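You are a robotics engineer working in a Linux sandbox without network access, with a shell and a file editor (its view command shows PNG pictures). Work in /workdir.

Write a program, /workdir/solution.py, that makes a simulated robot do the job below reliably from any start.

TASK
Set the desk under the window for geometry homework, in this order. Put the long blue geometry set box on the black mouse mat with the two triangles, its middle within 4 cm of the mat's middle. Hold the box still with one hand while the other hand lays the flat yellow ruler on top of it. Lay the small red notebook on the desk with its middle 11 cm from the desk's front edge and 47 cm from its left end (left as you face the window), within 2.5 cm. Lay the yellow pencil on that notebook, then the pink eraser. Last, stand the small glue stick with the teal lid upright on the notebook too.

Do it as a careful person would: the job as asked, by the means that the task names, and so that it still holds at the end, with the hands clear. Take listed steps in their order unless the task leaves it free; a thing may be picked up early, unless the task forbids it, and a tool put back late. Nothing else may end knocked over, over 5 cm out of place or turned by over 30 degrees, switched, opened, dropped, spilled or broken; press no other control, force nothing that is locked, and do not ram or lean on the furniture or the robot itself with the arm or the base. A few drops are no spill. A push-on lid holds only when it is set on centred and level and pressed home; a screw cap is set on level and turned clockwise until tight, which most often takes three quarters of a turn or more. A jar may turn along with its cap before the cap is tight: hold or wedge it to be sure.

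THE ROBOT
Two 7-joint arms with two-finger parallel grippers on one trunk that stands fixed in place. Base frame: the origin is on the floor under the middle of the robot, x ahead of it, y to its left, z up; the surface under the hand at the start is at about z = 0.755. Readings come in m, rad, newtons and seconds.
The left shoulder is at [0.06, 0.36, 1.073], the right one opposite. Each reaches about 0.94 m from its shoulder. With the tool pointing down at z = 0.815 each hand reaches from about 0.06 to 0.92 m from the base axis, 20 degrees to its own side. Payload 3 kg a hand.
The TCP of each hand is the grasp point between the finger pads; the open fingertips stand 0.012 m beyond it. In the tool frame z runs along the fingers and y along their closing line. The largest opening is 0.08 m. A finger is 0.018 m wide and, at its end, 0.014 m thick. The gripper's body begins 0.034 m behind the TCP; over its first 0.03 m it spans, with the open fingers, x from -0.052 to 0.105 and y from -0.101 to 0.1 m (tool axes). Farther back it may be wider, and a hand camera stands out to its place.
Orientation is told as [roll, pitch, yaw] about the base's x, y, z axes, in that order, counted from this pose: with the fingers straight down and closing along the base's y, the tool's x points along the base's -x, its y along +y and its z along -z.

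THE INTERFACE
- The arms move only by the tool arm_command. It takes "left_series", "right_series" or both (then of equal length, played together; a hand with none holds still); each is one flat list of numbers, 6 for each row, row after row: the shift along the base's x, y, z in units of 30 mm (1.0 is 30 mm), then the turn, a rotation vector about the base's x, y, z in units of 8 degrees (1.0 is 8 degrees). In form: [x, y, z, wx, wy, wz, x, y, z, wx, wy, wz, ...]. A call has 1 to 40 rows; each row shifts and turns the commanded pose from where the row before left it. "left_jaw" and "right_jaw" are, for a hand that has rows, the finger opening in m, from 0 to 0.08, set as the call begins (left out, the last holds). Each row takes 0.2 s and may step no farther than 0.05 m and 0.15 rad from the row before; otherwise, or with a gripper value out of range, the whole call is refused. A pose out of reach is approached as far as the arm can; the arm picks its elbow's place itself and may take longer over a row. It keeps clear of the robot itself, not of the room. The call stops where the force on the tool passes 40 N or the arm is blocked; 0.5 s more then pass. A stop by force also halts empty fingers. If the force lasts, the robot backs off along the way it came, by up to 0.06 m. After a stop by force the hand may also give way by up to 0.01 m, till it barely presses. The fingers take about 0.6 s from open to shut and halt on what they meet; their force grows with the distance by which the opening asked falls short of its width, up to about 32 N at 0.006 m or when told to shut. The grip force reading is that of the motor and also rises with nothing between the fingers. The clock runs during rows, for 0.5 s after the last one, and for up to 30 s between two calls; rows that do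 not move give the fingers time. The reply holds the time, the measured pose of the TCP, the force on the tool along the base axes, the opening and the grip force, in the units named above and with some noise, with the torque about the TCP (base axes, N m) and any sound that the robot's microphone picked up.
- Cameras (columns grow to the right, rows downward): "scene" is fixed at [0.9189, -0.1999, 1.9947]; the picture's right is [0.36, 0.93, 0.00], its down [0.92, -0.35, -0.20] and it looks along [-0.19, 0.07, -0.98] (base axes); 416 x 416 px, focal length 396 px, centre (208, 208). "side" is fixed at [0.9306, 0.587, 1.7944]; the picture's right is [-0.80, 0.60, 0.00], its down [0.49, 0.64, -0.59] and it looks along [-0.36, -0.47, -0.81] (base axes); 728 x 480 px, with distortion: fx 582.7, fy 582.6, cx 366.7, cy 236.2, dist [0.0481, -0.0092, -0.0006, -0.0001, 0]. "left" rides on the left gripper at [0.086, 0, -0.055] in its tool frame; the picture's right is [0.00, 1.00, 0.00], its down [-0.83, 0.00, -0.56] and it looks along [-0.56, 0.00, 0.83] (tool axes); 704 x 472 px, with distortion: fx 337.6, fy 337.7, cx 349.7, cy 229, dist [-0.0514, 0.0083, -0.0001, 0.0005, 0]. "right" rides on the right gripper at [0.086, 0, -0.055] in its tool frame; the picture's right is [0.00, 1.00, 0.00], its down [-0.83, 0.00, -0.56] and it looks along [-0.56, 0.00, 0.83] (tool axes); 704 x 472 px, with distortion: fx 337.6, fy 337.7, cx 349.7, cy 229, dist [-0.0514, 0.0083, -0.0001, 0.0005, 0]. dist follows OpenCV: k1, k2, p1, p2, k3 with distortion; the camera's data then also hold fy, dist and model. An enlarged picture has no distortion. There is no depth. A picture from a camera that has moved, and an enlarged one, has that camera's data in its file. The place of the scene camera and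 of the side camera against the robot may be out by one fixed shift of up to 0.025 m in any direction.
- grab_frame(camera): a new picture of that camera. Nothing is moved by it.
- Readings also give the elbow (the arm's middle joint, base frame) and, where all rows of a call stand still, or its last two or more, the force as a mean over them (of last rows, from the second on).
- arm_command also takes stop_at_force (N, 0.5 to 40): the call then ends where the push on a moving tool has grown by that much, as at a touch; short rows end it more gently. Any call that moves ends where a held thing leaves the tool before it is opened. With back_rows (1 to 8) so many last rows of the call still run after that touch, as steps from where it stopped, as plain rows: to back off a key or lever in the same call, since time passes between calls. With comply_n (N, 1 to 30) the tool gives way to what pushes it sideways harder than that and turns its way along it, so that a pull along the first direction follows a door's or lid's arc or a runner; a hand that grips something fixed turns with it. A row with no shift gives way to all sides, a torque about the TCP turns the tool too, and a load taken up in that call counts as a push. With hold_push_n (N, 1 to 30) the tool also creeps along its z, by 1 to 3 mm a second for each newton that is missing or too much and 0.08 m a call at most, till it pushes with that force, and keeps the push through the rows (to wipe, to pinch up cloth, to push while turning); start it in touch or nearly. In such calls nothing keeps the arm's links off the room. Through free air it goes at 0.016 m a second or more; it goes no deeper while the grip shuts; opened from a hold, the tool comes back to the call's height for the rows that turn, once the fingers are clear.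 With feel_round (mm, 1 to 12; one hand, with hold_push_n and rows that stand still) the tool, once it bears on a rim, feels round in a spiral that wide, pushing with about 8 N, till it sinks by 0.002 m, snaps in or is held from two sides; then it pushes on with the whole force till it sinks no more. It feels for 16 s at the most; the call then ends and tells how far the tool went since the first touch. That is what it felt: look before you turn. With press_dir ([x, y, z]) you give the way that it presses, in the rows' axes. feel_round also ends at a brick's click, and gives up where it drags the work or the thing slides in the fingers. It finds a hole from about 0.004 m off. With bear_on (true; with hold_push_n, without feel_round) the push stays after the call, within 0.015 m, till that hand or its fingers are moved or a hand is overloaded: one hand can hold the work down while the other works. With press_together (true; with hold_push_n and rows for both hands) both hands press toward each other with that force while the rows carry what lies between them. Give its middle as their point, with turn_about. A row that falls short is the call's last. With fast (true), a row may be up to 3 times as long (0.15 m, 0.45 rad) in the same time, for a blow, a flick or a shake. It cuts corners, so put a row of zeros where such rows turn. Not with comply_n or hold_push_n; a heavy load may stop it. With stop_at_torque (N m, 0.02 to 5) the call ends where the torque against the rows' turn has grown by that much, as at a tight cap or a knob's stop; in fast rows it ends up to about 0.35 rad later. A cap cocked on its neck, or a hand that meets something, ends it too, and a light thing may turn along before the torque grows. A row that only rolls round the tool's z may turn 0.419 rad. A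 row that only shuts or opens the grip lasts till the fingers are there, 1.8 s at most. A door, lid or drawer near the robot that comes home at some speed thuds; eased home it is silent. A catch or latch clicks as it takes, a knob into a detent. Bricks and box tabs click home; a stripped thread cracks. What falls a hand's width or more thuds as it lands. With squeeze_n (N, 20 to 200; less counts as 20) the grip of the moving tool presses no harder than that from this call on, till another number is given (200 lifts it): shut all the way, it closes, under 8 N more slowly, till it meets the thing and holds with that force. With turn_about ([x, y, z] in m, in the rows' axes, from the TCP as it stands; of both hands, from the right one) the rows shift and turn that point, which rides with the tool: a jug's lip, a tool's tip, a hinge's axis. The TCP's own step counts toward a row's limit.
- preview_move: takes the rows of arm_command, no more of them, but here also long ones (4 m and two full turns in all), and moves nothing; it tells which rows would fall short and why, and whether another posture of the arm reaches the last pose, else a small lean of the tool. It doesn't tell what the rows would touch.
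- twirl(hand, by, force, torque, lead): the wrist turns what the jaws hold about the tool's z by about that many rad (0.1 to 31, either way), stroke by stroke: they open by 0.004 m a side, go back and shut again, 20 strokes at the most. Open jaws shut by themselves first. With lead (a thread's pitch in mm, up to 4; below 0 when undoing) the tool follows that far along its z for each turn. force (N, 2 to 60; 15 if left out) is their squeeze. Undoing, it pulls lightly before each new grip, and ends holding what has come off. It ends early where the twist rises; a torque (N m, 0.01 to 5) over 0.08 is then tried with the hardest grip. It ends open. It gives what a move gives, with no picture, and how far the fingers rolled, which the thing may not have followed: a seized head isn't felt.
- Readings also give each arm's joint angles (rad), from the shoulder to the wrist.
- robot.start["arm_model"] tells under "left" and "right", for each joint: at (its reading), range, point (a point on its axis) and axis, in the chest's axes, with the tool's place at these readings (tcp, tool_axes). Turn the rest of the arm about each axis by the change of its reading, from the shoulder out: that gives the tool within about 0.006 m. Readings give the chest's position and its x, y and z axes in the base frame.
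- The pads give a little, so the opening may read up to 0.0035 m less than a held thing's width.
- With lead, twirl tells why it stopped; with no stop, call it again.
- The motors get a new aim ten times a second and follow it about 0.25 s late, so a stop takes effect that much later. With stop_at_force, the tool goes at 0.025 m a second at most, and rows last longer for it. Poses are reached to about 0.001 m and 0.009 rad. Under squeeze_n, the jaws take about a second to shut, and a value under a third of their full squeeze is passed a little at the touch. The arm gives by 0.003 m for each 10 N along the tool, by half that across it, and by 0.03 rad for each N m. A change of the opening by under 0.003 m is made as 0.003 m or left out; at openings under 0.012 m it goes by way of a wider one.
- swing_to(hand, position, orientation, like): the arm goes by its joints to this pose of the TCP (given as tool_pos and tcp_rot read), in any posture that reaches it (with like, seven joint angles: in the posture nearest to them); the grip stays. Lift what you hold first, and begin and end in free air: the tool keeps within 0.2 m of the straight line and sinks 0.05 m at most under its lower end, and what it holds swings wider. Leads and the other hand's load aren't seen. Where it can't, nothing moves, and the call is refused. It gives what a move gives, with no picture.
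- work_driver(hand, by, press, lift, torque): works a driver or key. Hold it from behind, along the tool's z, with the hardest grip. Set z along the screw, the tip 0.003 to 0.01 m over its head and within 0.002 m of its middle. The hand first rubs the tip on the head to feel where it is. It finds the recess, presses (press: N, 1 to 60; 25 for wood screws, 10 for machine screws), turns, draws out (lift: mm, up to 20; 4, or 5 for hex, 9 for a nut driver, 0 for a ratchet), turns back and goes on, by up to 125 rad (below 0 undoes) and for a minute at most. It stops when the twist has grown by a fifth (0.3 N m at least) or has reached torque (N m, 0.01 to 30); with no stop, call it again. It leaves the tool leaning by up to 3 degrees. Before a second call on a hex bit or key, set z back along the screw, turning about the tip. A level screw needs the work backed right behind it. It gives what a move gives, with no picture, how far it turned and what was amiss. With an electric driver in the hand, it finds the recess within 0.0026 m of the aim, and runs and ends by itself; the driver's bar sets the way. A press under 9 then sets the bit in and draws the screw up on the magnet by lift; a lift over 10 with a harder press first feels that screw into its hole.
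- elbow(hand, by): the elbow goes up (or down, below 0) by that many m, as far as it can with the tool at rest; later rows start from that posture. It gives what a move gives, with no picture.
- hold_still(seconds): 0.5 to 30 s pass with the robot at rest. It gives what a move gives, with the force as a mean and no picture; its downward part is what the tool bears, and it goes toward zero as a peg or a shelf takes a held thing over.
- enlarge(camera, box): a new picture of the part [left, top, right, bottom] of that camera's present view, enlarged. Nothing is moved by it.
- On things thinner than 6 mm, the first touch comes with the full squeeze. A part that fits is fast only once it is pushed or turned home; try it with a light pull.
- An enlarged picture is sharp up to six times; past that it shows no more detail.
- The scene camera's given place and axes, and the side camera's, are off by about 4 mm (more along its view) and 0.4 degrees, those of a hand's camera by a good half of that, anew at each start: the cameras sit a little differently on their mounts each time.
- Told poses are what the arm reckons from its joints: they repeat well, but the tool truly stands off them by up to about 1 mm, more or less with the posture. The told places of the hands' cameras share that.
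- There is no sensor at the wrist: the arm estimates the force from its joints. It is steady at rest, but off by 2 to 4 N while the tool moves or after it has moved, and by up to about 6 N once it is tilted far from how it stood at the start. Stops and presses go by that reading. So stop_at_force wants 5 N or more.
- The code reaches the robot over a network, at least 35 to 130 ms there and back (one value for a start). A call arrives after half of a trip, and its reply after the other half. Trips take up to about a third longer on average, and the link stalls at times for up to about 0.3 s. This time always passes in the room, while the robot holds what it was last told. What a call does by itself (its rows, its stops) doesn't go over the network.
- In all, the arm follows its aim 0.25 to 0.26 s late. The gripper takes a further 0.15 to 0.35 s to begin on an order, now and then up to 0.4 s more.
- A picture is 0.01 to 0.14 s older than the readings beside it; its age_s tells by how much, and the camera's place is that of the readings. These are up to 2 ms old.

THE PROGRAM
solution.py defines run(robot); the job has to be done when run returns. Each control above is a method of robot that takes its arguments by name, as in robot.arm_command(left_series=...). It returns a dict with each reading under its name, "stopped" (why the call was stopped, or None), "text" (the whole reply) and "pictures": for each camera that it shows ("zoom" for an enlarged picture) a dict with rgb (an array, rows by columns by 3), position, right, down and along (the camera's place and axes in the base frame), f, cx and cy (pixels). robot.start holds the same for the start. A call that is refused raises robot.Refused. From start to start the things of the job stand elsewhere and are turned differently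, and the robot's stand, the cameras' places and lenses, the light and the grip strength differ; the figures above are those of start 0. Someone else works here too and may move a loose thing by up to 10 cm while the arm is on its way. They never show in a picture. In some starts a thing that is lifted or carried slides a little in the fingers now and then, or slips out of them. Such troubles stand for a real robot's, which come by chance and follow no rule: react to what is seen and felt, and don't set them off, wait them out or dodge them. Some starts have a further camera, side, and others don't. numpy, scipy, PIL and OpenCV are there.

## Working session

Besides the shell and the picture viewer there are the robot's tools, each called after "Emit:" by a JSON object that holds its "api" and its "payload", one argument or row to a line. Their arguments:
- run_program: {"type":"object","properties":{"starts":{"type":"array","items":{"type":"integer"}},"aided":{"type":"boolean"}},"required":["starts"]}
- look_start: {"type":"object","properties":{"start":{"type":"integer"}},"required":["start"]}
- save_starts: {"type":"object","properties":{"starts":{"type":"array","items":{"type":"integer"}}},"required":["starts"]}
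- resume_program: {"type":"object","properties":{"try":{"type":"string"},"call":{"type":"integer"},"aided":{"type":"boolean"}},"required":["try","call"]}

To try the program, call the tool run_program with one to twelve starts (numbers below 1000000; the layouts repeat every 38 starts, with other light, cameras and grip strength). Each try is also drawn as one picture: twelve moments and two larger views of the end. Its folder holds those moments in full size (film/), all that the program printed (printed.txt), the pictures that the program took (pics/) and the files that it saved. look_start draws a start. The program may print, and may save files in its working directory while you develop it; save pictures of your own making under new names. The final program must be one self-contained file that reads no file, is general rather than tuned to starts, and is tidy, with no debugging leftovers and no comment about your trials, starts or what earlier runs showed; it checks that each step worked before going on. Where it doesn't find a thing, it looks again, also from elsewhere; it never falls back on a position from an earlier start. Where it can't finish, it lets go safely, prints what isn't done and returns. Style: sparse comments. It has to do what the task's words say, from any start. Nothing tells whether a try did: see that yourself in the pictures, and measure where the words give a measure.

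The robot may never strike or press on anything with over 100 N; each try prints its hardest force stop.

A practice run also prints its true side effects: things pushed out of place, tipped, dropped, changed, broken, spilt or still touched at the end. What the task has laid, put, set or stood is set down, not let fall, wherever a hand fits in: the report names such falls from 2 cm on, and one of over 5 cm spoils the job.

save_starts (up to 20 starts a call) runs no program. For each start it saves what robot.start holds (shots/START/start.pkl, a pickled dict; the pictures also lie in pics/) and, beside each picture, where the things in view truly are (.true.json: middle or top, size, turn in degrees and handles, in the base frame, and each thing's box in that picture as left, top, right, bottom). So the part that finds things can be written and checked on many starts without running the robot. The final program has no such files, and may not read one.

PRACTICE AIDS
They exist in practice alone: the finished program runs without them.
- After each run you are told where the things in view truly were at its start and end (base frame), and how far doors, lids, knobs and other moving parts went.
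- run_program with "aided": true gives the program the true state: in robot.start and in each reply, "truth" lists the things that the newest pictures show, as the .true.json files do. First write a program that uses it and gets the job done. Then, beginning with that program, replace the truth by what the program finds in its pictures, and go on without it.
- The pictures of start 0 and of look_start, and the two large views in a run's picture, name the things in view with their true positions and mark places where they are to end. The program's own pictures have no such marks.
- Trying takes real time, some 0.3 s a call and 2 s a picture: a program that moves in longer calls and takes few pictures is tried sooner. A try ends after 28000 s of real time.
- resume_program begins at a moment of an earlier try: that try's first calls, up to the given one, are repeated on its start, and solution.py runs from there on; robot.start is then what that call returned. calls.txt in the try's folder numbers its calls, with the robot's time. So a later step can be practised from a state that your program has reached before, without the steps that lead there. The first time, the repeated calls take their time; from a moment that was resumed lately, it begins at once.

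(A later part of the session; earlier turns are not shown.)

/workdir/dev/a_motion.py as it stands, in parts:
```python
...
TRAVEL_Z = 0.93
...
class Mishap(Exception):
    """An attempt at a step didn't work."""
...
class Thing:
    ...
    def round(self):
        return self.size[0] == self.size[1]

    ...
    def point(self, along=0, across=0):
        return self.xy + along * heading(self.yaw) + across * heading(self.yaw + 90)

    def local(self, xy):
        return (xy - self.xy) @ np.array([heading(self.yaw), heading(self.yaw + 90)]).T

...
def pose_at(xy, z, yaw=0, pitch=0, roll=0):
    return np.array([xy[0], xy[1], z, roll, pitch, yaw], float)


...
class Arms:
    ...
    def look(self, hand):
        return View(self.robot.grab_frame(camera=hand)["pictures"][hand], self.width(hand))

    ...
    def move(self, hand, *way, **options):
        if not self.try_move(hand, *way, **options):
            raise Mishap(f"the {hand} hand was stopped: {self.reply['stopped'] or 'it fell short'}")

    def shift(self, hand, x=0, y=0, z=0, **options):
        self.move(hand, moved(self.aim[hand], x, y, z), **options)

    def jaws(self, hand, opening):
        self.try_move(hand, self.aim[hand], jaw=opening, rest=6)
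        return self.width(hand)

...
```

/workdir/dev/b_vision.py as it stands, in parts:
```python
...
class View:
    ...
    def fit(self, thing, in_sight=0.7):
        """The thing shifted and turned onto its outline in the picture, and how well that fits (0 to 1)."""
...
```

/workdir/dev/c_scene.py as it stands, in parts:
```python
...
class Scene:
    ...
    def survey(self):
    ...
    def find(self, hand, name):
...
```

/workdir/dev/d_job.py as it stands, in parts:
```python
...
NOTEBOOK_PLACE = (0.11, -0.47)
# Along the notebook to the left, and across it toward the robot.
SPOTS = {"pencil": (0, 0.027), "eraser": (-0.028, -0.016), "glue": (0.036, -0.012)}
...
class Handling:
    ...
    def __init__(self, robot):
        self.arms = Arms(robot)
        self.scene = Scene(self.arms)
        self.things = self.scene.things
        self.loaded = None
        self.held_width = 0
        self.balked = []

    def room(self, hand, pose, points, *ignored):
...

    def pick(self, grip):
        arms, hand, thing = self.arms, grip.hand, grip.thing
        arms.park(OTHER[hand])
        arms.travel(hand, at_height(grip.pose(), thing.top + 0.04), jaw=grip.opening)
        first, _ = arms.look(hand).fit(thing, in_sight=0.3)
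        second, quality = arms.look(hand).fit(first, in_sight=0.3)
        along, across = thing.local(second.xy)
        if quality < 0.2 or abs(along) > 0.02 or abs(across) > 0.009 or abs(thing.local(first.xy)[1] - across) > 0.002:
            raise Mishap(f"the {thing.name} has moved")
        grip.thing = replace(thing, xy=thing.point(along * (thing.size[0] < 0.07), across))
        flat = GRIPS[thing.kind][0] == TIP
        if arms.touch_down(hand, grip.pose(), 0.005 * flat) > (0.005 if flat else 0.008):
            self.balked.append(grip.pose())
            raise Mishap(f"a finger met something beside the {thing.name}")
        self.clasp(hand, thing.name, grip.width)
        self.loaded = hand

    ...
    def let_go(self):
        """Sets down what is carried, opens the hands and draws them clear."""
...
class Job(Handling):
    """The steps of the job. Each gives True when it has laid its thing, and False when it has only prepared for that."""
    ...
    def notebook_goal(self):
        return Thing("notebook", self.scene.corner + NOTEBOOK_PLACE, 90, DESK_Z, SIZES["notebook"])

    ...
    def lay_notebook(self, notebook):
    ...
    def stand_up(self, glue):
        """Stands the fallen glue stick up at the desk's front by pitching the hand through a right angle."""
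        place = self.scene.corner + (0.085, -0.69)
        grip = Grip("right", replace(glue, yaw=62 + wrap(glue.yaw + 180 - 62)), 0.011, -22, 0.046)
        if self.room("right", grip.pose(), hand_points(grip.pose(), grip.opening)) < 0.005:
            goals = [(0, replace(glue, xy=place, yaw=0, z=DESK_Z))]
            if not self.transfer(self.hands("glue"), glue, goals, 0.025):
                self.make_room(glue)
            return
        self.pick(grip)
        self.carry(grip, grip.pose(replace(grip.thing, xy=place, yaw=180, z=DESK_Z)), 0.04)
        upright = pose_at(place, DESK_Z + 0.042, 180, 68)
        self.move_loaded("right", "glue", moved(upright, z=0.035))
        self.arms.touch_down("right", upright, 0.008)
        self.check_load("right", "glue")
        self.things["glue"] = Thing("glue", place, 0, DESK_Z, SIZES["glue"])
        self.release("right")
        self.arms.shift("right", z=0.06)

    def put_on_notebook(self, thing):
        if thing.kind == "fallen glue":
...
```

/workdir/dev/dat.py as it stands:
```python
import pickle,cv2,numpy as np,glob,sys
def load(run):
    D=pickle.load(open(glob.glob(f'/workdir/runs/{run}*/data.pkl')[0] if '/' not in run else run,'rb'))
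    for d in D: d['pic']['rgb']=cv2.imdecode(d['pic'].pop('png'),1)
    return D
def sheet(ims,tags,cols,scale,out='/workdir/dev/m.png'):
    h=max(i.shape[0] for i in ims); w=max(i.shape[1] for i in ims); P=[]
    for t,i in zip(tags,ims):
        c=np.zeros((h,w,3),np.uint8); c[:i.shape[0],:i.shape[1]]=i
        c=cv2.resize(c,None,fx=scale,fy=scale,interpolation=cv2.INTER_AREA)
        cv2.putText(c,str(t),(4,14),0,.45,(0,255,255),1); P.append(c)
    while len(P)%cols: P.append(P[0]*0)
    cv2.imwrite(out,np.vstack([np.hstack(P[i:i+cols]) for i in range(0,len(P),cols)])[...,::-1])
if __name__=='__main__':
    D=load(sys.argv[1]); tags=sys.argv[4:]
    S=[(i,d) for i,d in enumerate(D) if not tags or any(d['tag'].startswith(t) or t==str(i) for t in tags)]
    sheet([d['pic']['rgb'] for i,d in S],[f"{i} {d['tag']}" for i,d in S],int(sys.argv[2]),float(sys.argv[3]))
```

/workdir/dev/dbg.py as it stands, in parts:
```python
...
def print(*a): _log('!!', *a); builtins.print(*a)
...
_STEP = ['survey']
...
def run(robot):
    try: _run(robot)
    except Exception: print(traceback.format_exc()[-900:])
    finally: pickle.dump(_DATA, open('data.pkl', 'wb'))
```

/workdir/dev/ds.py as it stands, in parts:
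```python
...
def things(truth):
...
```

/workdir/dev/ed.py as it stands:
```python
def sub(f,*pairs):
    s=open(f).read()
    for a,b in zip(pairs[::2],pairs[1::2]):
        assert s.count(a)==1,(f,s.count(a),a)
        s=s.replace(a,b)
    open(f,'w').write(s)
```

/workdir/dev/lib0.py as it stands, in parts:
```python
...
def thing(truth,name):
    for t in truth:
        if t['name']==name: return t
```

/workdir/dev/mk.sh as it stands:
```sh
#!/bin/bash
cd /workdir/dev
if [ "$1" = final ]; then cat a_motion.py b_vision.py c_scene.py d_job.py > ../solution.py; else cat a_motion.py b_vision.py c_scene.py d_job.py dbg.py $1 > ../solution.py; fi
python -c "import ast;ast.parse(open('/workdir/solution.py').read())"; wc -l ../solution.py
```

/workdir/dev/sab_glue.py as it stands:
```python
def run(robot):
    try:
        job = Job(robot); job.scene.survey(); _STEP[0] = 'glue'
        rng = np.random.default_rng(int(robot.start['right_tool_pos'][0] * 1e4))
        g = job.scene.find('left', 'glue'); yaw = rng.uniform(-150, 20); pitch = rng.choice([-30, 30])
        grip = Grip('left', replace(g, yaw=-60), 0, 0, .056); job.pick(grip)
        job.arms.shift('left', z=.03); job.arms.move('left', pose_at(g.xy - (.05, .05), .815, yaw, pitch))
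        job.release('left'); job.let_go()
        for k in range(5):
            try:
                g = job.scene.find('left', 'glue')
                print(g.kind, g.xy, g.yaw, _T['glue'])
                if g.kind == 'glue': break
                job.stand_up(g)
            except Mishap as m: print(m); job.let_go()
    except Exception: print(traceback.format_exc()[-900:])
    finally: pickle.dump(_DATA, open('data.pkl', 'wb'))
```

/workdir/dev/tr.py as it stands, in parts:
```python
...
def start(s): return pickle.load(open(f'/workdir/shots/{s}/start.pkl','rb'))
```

```bash
cd /workdir; grep -A40 "spot fallen" runs/013_start20/log.txt | grep -v "pic \|spot [^fg]" | cut -c1-200 | sed -n '1,24p'; echo; grep -A40 "spot fallen" runs/013_start7/log.txt | grep -v "pic \|spot [^fg]" | cut -c1-200 | sed -n '1,22p'
```

```text
  54.2      spot fallen glue [0.451, 0.11] 198 z0.755 err [-3.0, 1.0] dz 4 q 0.86 x1.43
  55.7    view/travel left [0.4425, 0.1117, 0.9793] [0.0, 15.0, 0.0] F [1.6, -0.1, -2.6] w 0.0796 0.1 
  55.7      spot fallen glue [0.451, 0.109] 197 z0.755 err [-3.0, 0.0] dz 4 q 0.92 x1.53
  55.7 !! fallen glue [0.45132134 0.10930047] 196.97930391792224 {'name': 'glue stick', 'centre': [0.454, 0.109, 0.768], 'size': [0.026, 0.026, 0.051], 'yaw': 107.0, 'tilt': 90, 'foot_top_z': [0.751, 
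  58.9    park/travel left [0.3609, 0.4806, 1.0482] [0.0, -0.0, -0.0] F [0.3, -0.6, -2.9] w 0.0796 0.0 
  64.8    pick/travel right [0.4414, 0.1057, 0.8211] [0.0, -22.0, 17.0] F [-1.5, 0.0, 0.0] w 0.046 0.1 
  64.8      near fallen glue [0.448, 0.104] 16 z0.755 err [-6.0, -5.0] dz 4 q 0.25 shift [-5.  -3.7]
  64.8      near fallen glue [0.448, 0.105] 16 z0.755 err [-6.0, -4.0] dz 4 q 0.26 shift [0.1 0.3]
  69.9    pick/touch_down right [0.4373, 0.1011, 0.7732] [0.0, -22.0, 17.0] F [-2.3, 0.6, 2.6] w 0.046 0.0  STOP row 20 (right hand): touch; the commanded pose now  err [0.0, -0.0, 0.002, 0.115, -0.00
  72.8    clasp/jaws right [0.4378, 0.1012, 0.7733] [0.0, -22.0, 17.0] F [-2.3, 0.7, 0.7] w 0.025 20.2 
  78.0    carry/move_loaded right [0.3837, -0.1517, 0.8113] [-0.0, -22.0, 180.0] F [-0.2, 0.6, -0.4] w 0.025 20.2 
  80.9    stand_up/move_loaded right [0.3723, -0.1508, 0.8319] [-1.0, 68.0, 180.0] F [-1.4, -0.5, 0.6] w 0.025 20.1 
  84.2    stand_up/touch_down right [0.3725, -0.1514, 0.8] [-0.0, 68.0, 180.0] F [-1.2, -0.9, 2.0] w 0.025 20.2  STOP row 14 (right hand): touch; the commanded pose now  err [0.001, -0.0, 0.011, -0.40
  86.5    release/jaws right [0.3725, -0.1514, 0.8] [-0.0, 68.0, 180.0] F [-1.2, -0.7, 1.8] w 0.041 0.2 
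  87.7    stand_up/release right [0.3217, -0.1518, 0.8205] [-1.0, 68.0, 179.0] F [-1.8, 0.6, 0.8] w 0.041 0.0 
  89.7    run/stand_up right [0.321, -0.1511, 0.881] [-1.0, 68.0, 179.0] F [-1.3, -0.1, 1.2] w 0.041 0.1 
  90.5    park/travel right [0.321, -0.1512, 0.8839] [-1.0, 68.0, 180.0] F [-1.5, -0.1, 1.6] w 0.041 0.1  STOP None err [-0.039, 0.329, -0.166, -0.516, 67.781, 179.508] ODD ["right hand out of reach, 
  90.5 !! the right hand was stopped: it fell short
  92.8    let_go/jaws right [0.3211, -0.1511, 0.8838] [-1.0, 68.0, 179.0] F [-1.5, -0.2, 1.4] w 0.057 0.1 
  93.5    run/let_go right [0.3211, -0.1511, 0.8838] [-1.0, 68.0, 179.0] F [-1.5, -0.1, 1.4] w 0.057 0.1  STOP None err [0.037, -0.0, -0.046, -0.516, 0.0, -0.115] ODD ["right hand out of reach, approa
  94.3    park/travel right [0.3211, -0.1511, 0.8838] [-1.0, 68.0, 179.0] F [-1.6, 0.0, 1.4] w 0.057 0.1  STOP None err [-0.039, 0.329, -0.166, -0.516, 67.781, 179.393] ODD ["right hand out of reach, 
  94.3 !! the right hand was stopped: it fell short
  96.6    let_go/jaws right [0.3211, -0.1511, 0.8838] [-1.0, 68.0, 179.0] F [-1.6, -0.1, 1.5] w 0.073 0.0 
  97.4    run/let_go right [0.3211, -0.1511, 0.8838] [-1.0, 68.0, 179.0] F [-1.6, 0.0, 1.4] w 0.073 0.1  STOP None err [0.037, -0.0, -0.046, -0.516, 0.0, 0.0] ODD ["right hand out of reach, approached

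  67.4      spot fallen glue [0.691, 0.002] 229 z0.755 err [-5.0, -8.0] dz 5 q 0.40 x0.66
  70.2    view/travel left [0.6876, 0.3157, 1.0994] [0.0, 15.0, 0.0] F [0.3, -3.2, -0.9] w 0.0798 0.1 
  70.2      spot fallen glue [0.694, 0.002] 230 z0.755 err [-2.0, -8.0] dz 5 q 0.55 x0.91
  73.5    view/travel left [0.6837, 0.0032, 0.9798] [0.0, 15.0, -0.0] F [-1.6, -2.9, 0.7] w 0.0798 0.0 
  73.5      spot fallen glue [0.694, 0.004] 228 z0.755 err [-2.0, -6.0] dz 5 q 0.98 x1.63
  73.5 !! fallen glue [0.69386    0.00398803] 228.3445837703251 {'name': 'glue stick', 'centre': [0.696, 0.01, 0.768], 'size': [0.026, 0.026, 0.051], 'yaw': 139.0, 'tilt': 90, 'foot_top_z': [0.75, 0.7
  77.9    park/travel left [0.3598, 0.4817, 1.0491] [-0.0, -0.0, 0.0] F [-0.8, -2.4, -0.2] w 0.0798 0.0 
  83.5    pick/travel right [0.6865, -0.0042, 0.8215] [-0.0, -22.0, 49.0] F [0.1, 0.2, 1.2] w 0.046 0.1 
  83.5      near fallen glue [0.688, -0.001] 48 z0.755 err [-8.0, -11.0] dz 5 q 0.51 shift [-8.1  1.2]
  83.5      near fallen glue [0.689, 0.0] 48 z0.755 err [-7.0, -10.0] dz 5 q 0.48 shift [1.8 0. ]
  88.3    pick/touch_down right [0.682, -0.009, 0.7709] [-0.0, -22.0, 49.0] F [-0.3, -0.2, 2.1] w 0.046 0.1 
  91.3    clasp/jaws right [0.6821, -0.009, 0.771] [-0.0, -22.0, 48.0] F [-0.2, -0.3, 2.0] w 0.025 19.3 
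  95.7    carry/move_loaded right [0.6343, -0.206, 0.8109] [0.0, -22.0, 180.0] F [1.4, 2.1, 0.0] w 0.025 19.2 
  98.7    stand_up/move_loaded right [0.623, -0.2058, 0.8316] [0.0, 68.0, 180.0] F [-0.9, -2.4, -0.4] w 0.025 19.0 
 101.7    stand_up/touch_down right [0.6236, -0.205, 0.8043] [0.0, 68.0, 180.0] F [-0.3, -1.9, 1.3] w 0.025 18.8  STOP row 12 (right hand): touch; the commanded pose now  err [0.002, 0.001, 0.015, 0.2
 104.1    release/jaws right [0.6235, -0.2055, 0.8043] [0.0, 68.0, 180.0] F [-0.6, -1.8, 0.8] w 0.0411 0.0 
 105.2    stand_up/release right [0.5718, -0.2066, 0.8244] [0.0, 68.0, 180.0] F [-0.5, -3.1, -1.1] w 0.0411 0.1 
 106.2    run/stand_up right [0.5725, -0.2062, 0.8845] [0.0, 68.0, 180.0] F [-1.6, -1.8, 0.3] w 0.0411 0.0 
 113.6    park/travel right [0.3613, -0.4787, 1.0504] [0.0, 0.0, -0.0] F [0.9, 1.4, 1.2] w 0.0411 0.1 
 118.1    view/travel left [0.5687, -0.1608, 1.0164] [-0.0, 15.0, -0.0] F [-0.3, -3.4, 1.7] w 0.0798 0.2 
 118.1    truth glue [0.696, 0.01, 0.768] -> [0.626, -0.206, 0.78] yaw -34.0 tilt 0
 118.1      spot glue [0.63, -0.207] 15 z0.755 err [4.0, -1.0] dz 0 q 1.00 x1.67
```

View /workdir/runs/013_start20/film.png

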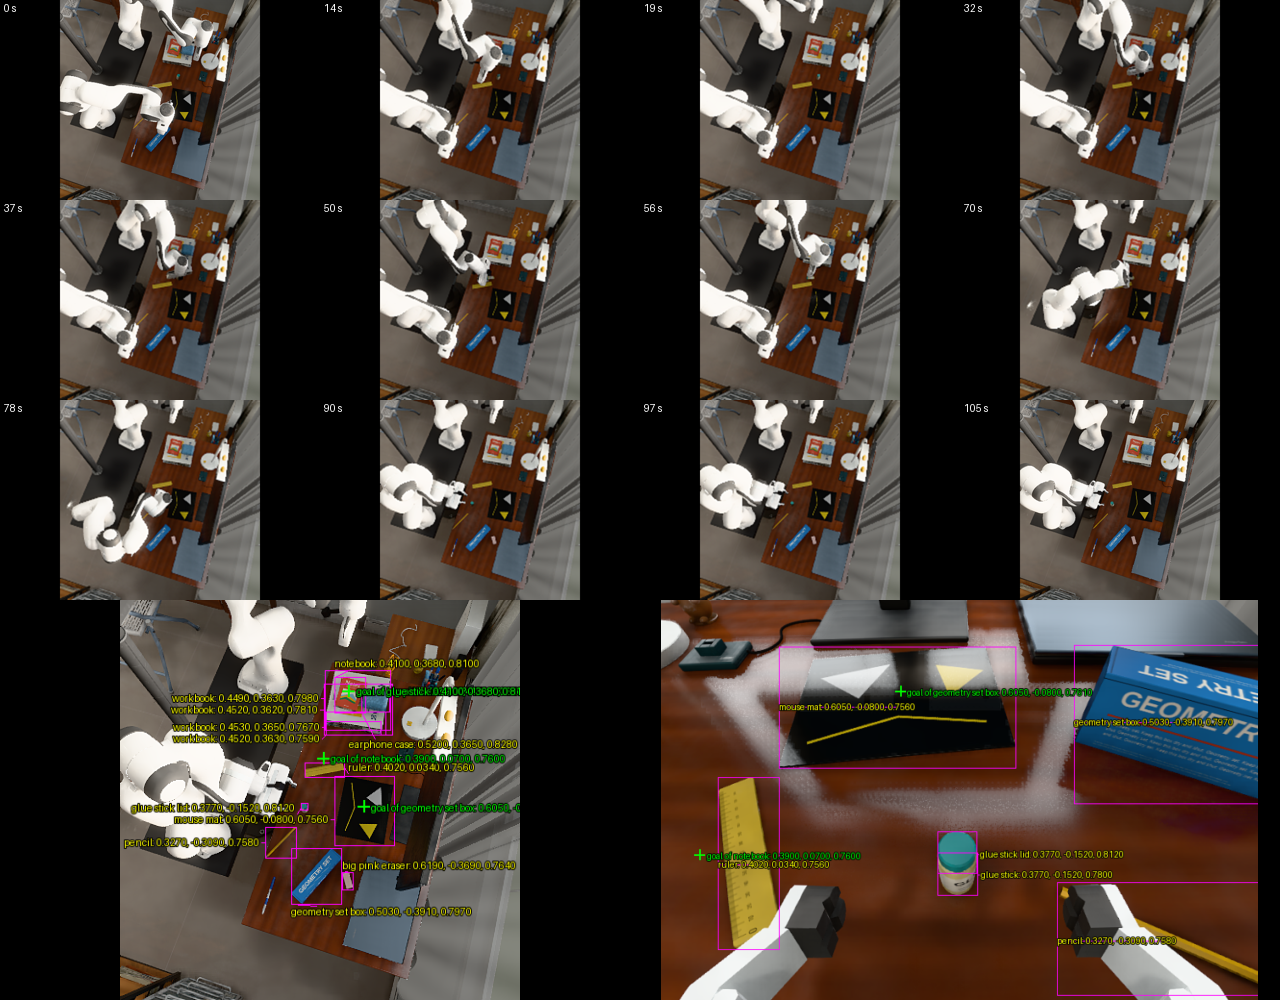

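```bash
cd /workdir/dev && python - <<'E'
from ed import sub
sub('d_job.py','''        self.arms.shift("right", z=0.06)

''','''        self.arms.move("right", pose_at(place - (0.03, 0), 0.87, 180, 45), pose_at(place, TRAVEL_Z, 180), step=0.02)

''','''        first, _ = arms.look(hand).fit(thing, in_sight=0.3)
        second, quality = arms.look(hand).fit(first, in_sight=0.3)
        along, across = thing.local(second.xy)
        if quality < 0.2 or abs(along) > 0.02 or abs(across) > 0.009 or abs(thing.local(first.xy)[1] - across) > 0.002:
            raise Mishap(f"the {thing.name} has moved")
        grip.thing = replace(thing, xy=thing.point(along * (thing.size[0] < 0.07), across))
''','''        along, across = self.last_look(hand, thing)
        grip.thing = replace(thing, xy=thing.point(along * (thing.round or grip.by_ends), across))
''','''    def pick(self, grip):
''','''    def last_look(self, hand, thing):
        """How far the thing under the hand lies from where it was seen, along and across it."""
        first, _ = self.arms.look(hand).fit(thing, in_sight=0.3)
        second, quality = self.arms.look(hand).fit(first, in_sight=0.3)
        along, across = thing.local(second.xy)
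        if quality > 0.2 and abs(along) < 0.02 and abs(across) < 0.009 and abs(thing.local(first.xy)[1] - across) < 0.002:
            return along, across
        # Found twice at the same place from above, it is only hard to see from here.
        if any(np.linalg.norm(thing.xy - xy) < 0.004 for xy in self.doubted):
            return 0, 0
        self.doubted.append(thing.xy)
        raise Mishap(f"the {thing.name} may have moved")

    def pick(self, grip):
''','''        self.balked = []
''','''        self.doubted = []
        self.balked = []
''')
E
cat > sab_nb.py <<'E'

def run(robot):
    try:
        job = Job(robot); job.scene.survey(); _STEP[0] = 'notebook'
        f = {0.6085: .0}.get(round(robot.start['left_tool_pos'][0], 4), np.random.default_rng(int(robot.start['right_tool_pos'][0] * 1e4)).uniform(.02, .09))
        low = job.lower_notebook
        def bad(goal):
            job.lower_notebook = low
            job.arms.shift('right', z=.02); job.arms.shift('right', y=-f); job.arms.jaws('right', .02); job.arms.shift('right', y=-.025, z=.025)
            job.loaded = None; job.things['notebook'] = replace(job.things['notebook'], xy=job.arms.aim['right'][:2].copy())
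            raise Mishap('dropped %.3f' % f)
        job.lower_notebook = bad
        for k in range(7):
            try:
                g = job.scene.find('left', 'notebook')
                print(np.round(g.xy, 3), round(g.yaw), g.z, [_T['notebook'][k] for k in ('centre', 'yaw', 'tilt')])
                if g.z < .76 and np.linalg.norm(g.xy - job.notebook_goal().xy) < .008: break
                job.lay_notebook(g)
            except Mishap as m:
                print(m); job.let_go()
                if 'notebook' not in job.things: break
    except Exception: print(traceback.format_exc()[-900:])
    finally: pickle.dump(_DATA, open('data.pkl', 'wb'))
E
./mk.sh sab_nb.py
```

```text
1140 ../solution.py
```

Emit:
{"api": "run_program", "payload": {
  "starts": [0,12,7],
  "aided": true
}}

```text
start 0: the program ran to its end; ended at 147 s after 65 calls; force stops 0; side effects: none; picture: runs/014_start0/film.png
truly, at the start (base frame, m): geometry set box middle [0.634, -0.325, 0.797], turned -100.0 degrees; mouse mat middle [0.72, -0.07, 0.756], turned -90.0 degrees; ruler middle [0.482, -0.201, 0.756], turned 55.0 degrees; notebook middle [0.56, 0.368, 0.81], turned 1.0 degrees; window desk top [0.74, -0.05, 0.755], turned -90.0 degrees; pencil middle [0.57, -0.12, 0.758], turned -90.0 degrees; big pink eraser middle [0.755, -0.415, 0.764], turned 81.0 degrees; glue stick middle [0.66, 0.13, 0.78], turned -90.0 degrees; earphone case middle [0.67, 0.365, 0.828], turned -85.0 degrees; workbook middle [0.599, 0.363, 0.798], turned -83.0 degrees; workbook middle [0.597, 0.367, 0.789], turned -84.0 degrees; workbook middle [0.602, 0.363, 0.781], turned -90.0 degrees; workbook middle [0.6, 0.367, 0.774], turned -86.0 degrees; workbook middle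 [0.603, 0.365, 0.767], turned -86.0 degrees; glue stick lid middle [0.66, 0.13, 0.812], turned -90.0 degrees; workbook middle [0.602, 0.364, 0.759], turned -83.0 degrees
truly, at the end (base frame, m): geometry set box middle [0.634, -0.325, 0.797], turned -100.0 degrees; mouse mat middle [0.72, -0.07, 0.756], turned -90.0 degrees; ruler middle [0.482, -0.201, 0.756], turned 55.0 degrees; notebook middle [0.544, 0.067, 0.762], turned 0.0 degrees; window desk top [0.74, -0.05, 0.755], turned -90.0 degrees; pencil middle [0.57, -0.12, 0.758], turned -90.0 degrees; big pink eraser middle [0.755, -0.415, 0.764], turned 81.0 degrees; glue stick middle [0.66, 0.13, 0.78], turned -90.0 degrees; glue stick lid middle [0.66, 0.13, 0.812], turned -90.0 degrees; pen middle [0.5, -0.51, 0.759], turned -90.0 degrees; workbook middle [0.599, 0.362, 0.798], turned -83.0 degrees; workbook middle [0.597, 0.367, 0.789], turned -84.0 degrees; earphone case middle [0.67, 0.364, 0.828], turned -85.0 degrees; workbook middle [0.602, 0.362, 0.781], turned -90.0 degrees; workbook middle [0.6, 0.366, 0.774], turned -86.0 degrees; workbook middle [0.603, 0.365, 0.767], turned -86.0 degrees
truly, parts that move: desk lamp head turns from 0 (shut) to 50 (open) degrees: 0.1 at the start, 0.1 to 0.1 on the way, 0.1 at the end; hand fan rotor turns from 0 (shut) to 360 (open) degrees: -0 at the start, -0 to -0 on the way, -0 at the end
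[0.56  0.369] 92 0.803 [[0.56, 0.368, 0.81], 1.0, 0]
[0.567 0.27 ] 89 0.803 [[0.566, 0.27, 0.81], -2.0, 0]
dropped 0.000
[0.566 0.291] 89 0.803 [[0.565, 0.292, 0.81], -1.0, 0]
[0.549 0.346] 90 0.803 [[0.549, 0.344, 0.81], 0.0, 0]
[0.567 0.27 ] 90 0.803 [[0.566, 0.27, 0.81], 0.0, 0]
[0.545 0.067] 91 0.755 [[0.544, 0.067, 0.762], 0.0, 0]

start 12: the program ran to its end; ended at 149 s after 73 calls; force stops 1, the hardest at 44 N; side effects: none; picture: runs/014_start12/film.png
truly, at the start (base frame, m): geometry set box middle [0.669, -0.312, 0.797], turned -161.0 degrees; mouse mat middle [0.77, -0.02, 0.756], turned -90.0 degrees; ruler middle [0.565, 0.008, 0.756], turned -8.0 degrees; notebook middle [0.61, 0.418, 0.81], turned 1.0 degrees; window desk top [0.79, 0.0, 0.755], turned -90.0 degrees; pencil middle [0.585, -0.141, 0.758], turned 90.0 degrees; big pink eraser middle [0.705, -0.47, 0.764], turned -46.0 degrees; glue stick middle [0.71, 0.18, 0.78], turned -90.0 degrees; glue stick lid middle [0.71, 0.18, 0.812], turned -90.0 degrees; workbook middle [0.649, 0.413, 0.798], turned -83.0 degrees; workbook middle [0.647, 0.417, 0.789], turned -84.0 degrees; workbook middle [0.652, 0.412, 0.781], turned -90.0 degrees; earphone case middle [0.72, 0.415, 0.828], turned -85.0 degrees; workbook middle [0.65, 0.416, 0.774], turned -86.0 degrees; workbook middle [0.653, 0.415, 0.767], turned -86.0 degrees; workbook middle [0.652, 0.413, 0.759], turned -83.0 degrees
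truly, at the end (base frame, m): geometry set box middle [0.669, -0.312, 0.797], turned -161.0 degrees; mouse mat middle [0.77, -0.02, 0.756], turned -90.0 degrees; ruler middle [0.565, 0.008, 0.756], turned -8.0 degrees; notebook middle [0.619, 0.235, 0.788], turned 7.0 degrees; window desk top [0.79, 0.0, 0.755], turned -90.0 degrees; pencil middle [0.585, -0.141, 0.758], turned 90.0 degrees; big pink eraser middle [0.705, -0.47, 0.764], turned -46.0 degrees; glue stick middle [0.71, 0.18, 0.78], turned -90.0 degrees; glue stick lid middle [0.71, 0.18, 0.812], turned -90.0 degrees; workbook middle [0.649, 0.413, 0.798], turned -83.0 degrees; earphone case middle [0.72, 0.415, 0.828], turned -85.0 degrees; workbook middle [0.647, 0.417, 0.789], turned -84.0 degrees; workbook middle [0.652, 0.412, 0.781], turned -90.0 degrees; workbook middle [0.65, 0.416, 0.774], turned -86.0 degrees; workbook middle [0.653, 0.415, 0.767], turned -86.0 degrees; workbook middle [0.652, 0.413, 0.759], turned -83.0 degrees
truly, parts that move: desk lamp head turns from 0 (shut) to 50 (open) degrees: 0.1 at the start, 0.1 to 0.1 on the way, 0.1 at the end; monitor power key slides from 0 (shut) to 2 (open) mm: -0 at the start, -0 to -0 on the way, -0 at the end; hand fan rotor turns from 0 (shut) to 360 (open) degrees: -0 at the start, -0 to -0 on the way, -0 at the end; grey laptop lid turns from 0 (shut) to 110 (open) degrees: -0 at the start, -0 to -0 on the way, -0 at the end
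[0.611 0.418] 91 0.803 [[0.61, 0.418, 0.81], 1.0, 0]
[0.618 0.317] 90 0.803 [[0.617, 0.317, 0.81], 0.0, 0]
dropped 0.038
[0.623 0.229] 96 0.755 [[0.62, 0.228, 0.787], 7.0, 22]
the left hand was stopped: stopped in row 8 (left hand): the force on the tool passed its limit at 44 N (the readings are from after the stop); the commanded pose is now the measured one
the notebook wasn't found

start 7: the program ran to its end; ended at 109 s after 57 calls; force stops 0; side effects: none; picture: runs/014_start7/film.png
truly, at the start (base frame, m): geometry set box middle [0.802, -0.387, 0.797], turned 132.0 degrees; mouse mat middle [0.82, -0.12, 0.756], turned -90.0 degrees; ruler middle [0.605, 0.007, 0.756], turned -59.0 degrees; notebook middle [0.66, 0.318, 0.81], turned 1.0 degrees; window desk top [0.84, -0.1, 0.755], turned -90.0 degrees; pencil middle [0.67, -0.17, 0.758], turned -90.0 degrees; big pink eraser middle [0.658, -0.547, 0.764], turned -30.0 degrees; glue stick middle [0.76, 0.08, 0.78], turned -90.0 degrees; workbook middle [0.699, 0.313, 0.798], turned -83.0 degrees; workbook middle [0.697, 0.317, 0.789], turned -84.0 degrees; workbook middle [0.702, 0.313, 0.781], turned -90.0 degrees; earphone case middle [0.77, 0.315, 0.828], turned -85.0 degrees; workbook middle [0.7, 0.317, 0.774], turned -86.0 degrees; workbook middle [0.703, 0.315, 0.767], turned -86.0 degrees; workbook middle [0.702, 0.314, 0.759], turned -83.0 degrees; glue stick lid middle [0.76, 0.08, 0.812], turned -90.0 degrees
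truly, at the end (base frame, m): geometry set box middle [0.802, -0.387, 0.797], turned 132.0 degrees; mouse mat middle [0.82, -0.12, 0.756], turned -90.0 degrees; ruler middle [0.605, 0.007, 0.756], turned -59.0 degrees; notebook middle [0.658, 0.153, 0.794], turned 4.0 degrees; window desk top [0.84, -0.1, 0.755], turned -90.0 degrees; pencil middle [0.67, -0.17, 0.758], turned -90.0 degrees; big pink eraser middle [0.658, -0.547, 0.764], turned -30.0 degrees; glue stick middle [0.76, 0.08, 0.78], turned -90.0 degrees; glue stick lid middle [0.76, 0.08, 0.812], turned -90.0 degrees; workbook middle [0.699, 0.313, 0.798], turned -83.0 degrees; earphone case middle [0.77, 0.315, 0.828], turned -85.0 degrees; workbook middle [0.697, 0.317, 0.789], turned -84.0 degrees; workbook middle [0.702, 0.312, 0.781], turned -90.0 degrees; workbook middle [0.7, 0.316, 0.774], turned -86.0 degrees; workbook middle [0.703, 0.315, 0.767], turned -86.0 degrees; workbook middle [0.702, 0.314, 0.759], turned -83.0 degrees
truly, parts that move: desk lamp head turns from 0 (shut) to 50 (open) degrees: 0.1 at the start, 0.1 to 0.1 on the way, 0.1 at the end; monitor power key slides from 0 (shut) to 2 (open) mm: -0 at the start, -0 to -0 on the way, -0 at the end; grey laptop lid turns from 0 (shut) to 110 (open) degrees: -0 at the start, -0 to -0 on the way, -0 at the end
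[0.663 0.317] 91 0.803 [[0.66, 0.318, 0.81], 1.0, 0]
the notebook wasn't found
```

```bash
cd /workdir; grep -h "drag\|truth note" runs/014_start{0,7}/log.txt | cut -c1-175; grep -h -A12 "dropped" runs/014_start12/log.txt | grep -v "pic " | cut -c1-170; cd dev; python - <<'E'
import dat
A=dat.load('014_start12');B=dat.load('014_start7')
S=[d for d in A if d['tag'].startswith('look')][2:4]+[d for d in B if d['tag'].startswith('look')][1:3]
dat.sheet([d['pic']['rgb'] for d in S],[d['tag'] for d in S],2,.7)
E
```

```text
  33.0    drag/travel left [0.5391, 0.389, 0.8484] [-0.0, 0.0, 2.0] F [-1.8, 1.6, 0.5] w 0.0398 0.0 
  35.7    drag/touch_down left [0.5394, 0.3885, 0.8284] [0.0, 0.0, 2.0] F [-2.6, 1.6, 1.1] w 0.0398 0.1  STOP row 10 (left hand): touch; the commanded pose now l err [0.0, -0.
  40.1    lay_notebook/drag left [0.5463, 0.291, 0.8285] [0.0, -0.0, 0.0] F [0.8, 3.6, 3.8] w 0.0398 0.1 
  41.1    lay_notebook/drag left [0.5451, 0.2897, 0.8661] [0.0, -0.0, 0.0] F [-1.5, 0.4, 1.0] w 0.0398 0.1  DRIFT [-0.0014, 0.0004, -0.0023, 0.0, -0.1719, 0.1719]
  43.0    truth notebook [0.56, 0.368, 0.81] -> [0.566, 0.27, 0.81] yaw -2.0 tilt 0
  76.4    truth notebook [0.566, 0.27, 0.81] -> [0.565, 0.292, 0.81] yaw -1.0 tilt 0
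  82.0    drag/travel left [0.5648, 0.311, 0.8465] [0.0, 0.0, -1.0] F [-1.4, 2.6, 0.5] w 0.0403 0.0 
  84.4    drag/touch_down left [0.5648, 0.3113, 0.8287] [0.0, 0.0, -1.0] F [-0.3, 1.1, 2.2] w 0.0403 0.0  STOP row 9 (left hand): touch; the commanded pose now li err [-0.001,
  86.2    lay_notebook/drag left [0.566, 0.2899, 0.8286] [0.0, -0.0, 0.0] F [0.7, 3.0, 6.3] w 0.0403 0.0 
  87.2    lay_notebook/drag left [0.5653, 0.289, 0.8664] [0.0, -0.0, -0.0] F [-0.6, 1.7, 0.8] w 0.0403 0.2  DRIFT [-0.0012, -0.0003, -0.0023, 0.1146, -0.1146, -0.1146]
  88.9    truth notebook [0.565, 0.292, 0.81] -> [0.549, 0.344, 0.81] yaw 0.0 tilt 0
  94.8    drag/travel left [0.5484, 0.3654, 0.8449] [-0.0, 0.0, -0.0] F [-1.6, 2.1, -0.7] w 0.0403 0.1  DRIFT [-0.0011, -0.0001, -0.0036, -0.2865, 0.1146, -0.1091]
  97.1    drag/touch_down left [0.5488, 0.3656, 0.8288] [-0.0, 0.0, -0.0] F [-0.8, 1.7, 0.7] w 0.0403 0.0  STOP row 8 (left hand): touch; the commanded pose now li err [-0.001
 100.9    lay_notebook/drag left [0.566, 0.2908, 0.8286] [0.0, -0.0, 0.0] F [-3.8, 4.6, 7.4] w 0.0403 0.1 
 101.8    lay_notebook/drag left [0.5655, 0.2892, 0.8661] [-0.0, 0.0, -0.0] F [-1.3, 2.1, -0.9] w 0.0403 0.0  DRIFT [-0.001, -0.0001, -0.0027, -0.1146, 0.0, -0.1146]
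 103.6    truth notebook [0.549, 0.344, 0.81] -> [0.566, 0.27, 0.81] yaw 0.0 tilt 0
 146.8    truth notebook [0.566, 0.27, 0.81] -> [0.544, 0.067, 0.762] yaw 0.0 tilt 0
  36.7    drag/travel left [0.6431, 0.3372, 0.8486] [0.0, 0.0, 1.0] F [-0.5, -2.2, 1.2] w 0.0403 0.1 
  39.2    drag/touch_down left [0.6431, 0.336, 0.8287] [0.0, 0.0, 1.0] F [-0.8, -1.4, 1.1] w 0.0403 0.1  STOP row 10 (left hand): touch; the commanded pose now l err [0.0, -0.
  43.8    lay_notebook/drag left [0.6546, 0.2346, 0.8286] [-0.0, -0.0, 0.0] F [-1.8, 0.3, 4.7] w 0.04 0.1 
  44.8    lay_notebook/drag left [0.654, 0.2343, 0.8658] [-0.0, -0.0, 0.0] F [-1.1, -2.5, -0.7] w 0.0403 0.0  DRIFT [0.0006, 0.0003, -0.0029, -0.1146, -0.1146, 0.2292]
  46.7    truth notebook [0.66, 0.318, 0.81] -> [0.658, 0.153, 0.794] yaw 4.0 tilt 27
  67.9 !! dropped 0.038
  72.8    park/travel right [0.3596, -0.4803, 1.0506] [0.0, 0.0, 0.0] F [1.7, 0.1, 1.4] w 0.0205 0.2 
  75.7    view/travel left [0.6076, 0.238, 1.0153] [-0.0, 15.0, 0.0] F [-0.7, -0.2, -0.4] w 0.0799 0.1 
  75.7    truth notebook [0.617, 0.317, 0.81] -> [0.62, 0.228, 0.787] yaw 7.0 tilt 22
  75.7      spot notebook [0.623, 0.229] 96 z0.755 err [3.0, 1.0] dz 0 q 0.61 x1.28
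  75.7 !! [0.623 0.229] 96 0.755 [[0.62, 0.228, 0.787], 7.0, 22]
  80.0    drag/travel left [0.6239, 0.2088, 0.8119] [0.0, 0.0, 6.0] F [-0.4, -2.0, 2.9] w 0.0399 0.0  STOP row 8 (left hand): the force on the tool passed its limit at 44
  80.0 !! the left hand was stopped: stopped in row 8 (left hand): the force on the tool passed its limit at 44 N (the readings are from after the stop); the commanded po
  82.4    let_go/jaws left [0.6248, 0.2077, 0.8134] [1.0, 0.0, 6.0] F [1.6, -3.5, 3.5] w 0.0558 0.1  ODD ['stops so far: 1, the hardest at 44 N']
  84.3    run/let_go left [0.6237, 0.2088, 0.9288] [0.0, 0.0, 6.0] F [0.0, 1.0, -0.6] w 0.0561 0.0  ODD ['stops so far: 1, the hardest at 44 N']
  86.3    view/travel left [0.612, 0.2301, 0.9691] [0.0, 15.0, 0.0] F [-0.1, -1.9, -1.0] w 0.0799 0.1  ODD ['stops so far: 1, the hardest at 44 N']
  86.3    truth notebook [0.62, 0.228, 0.787] -> [0.619, 0.235, 0.788] yaw 7.0 tilt 23
```

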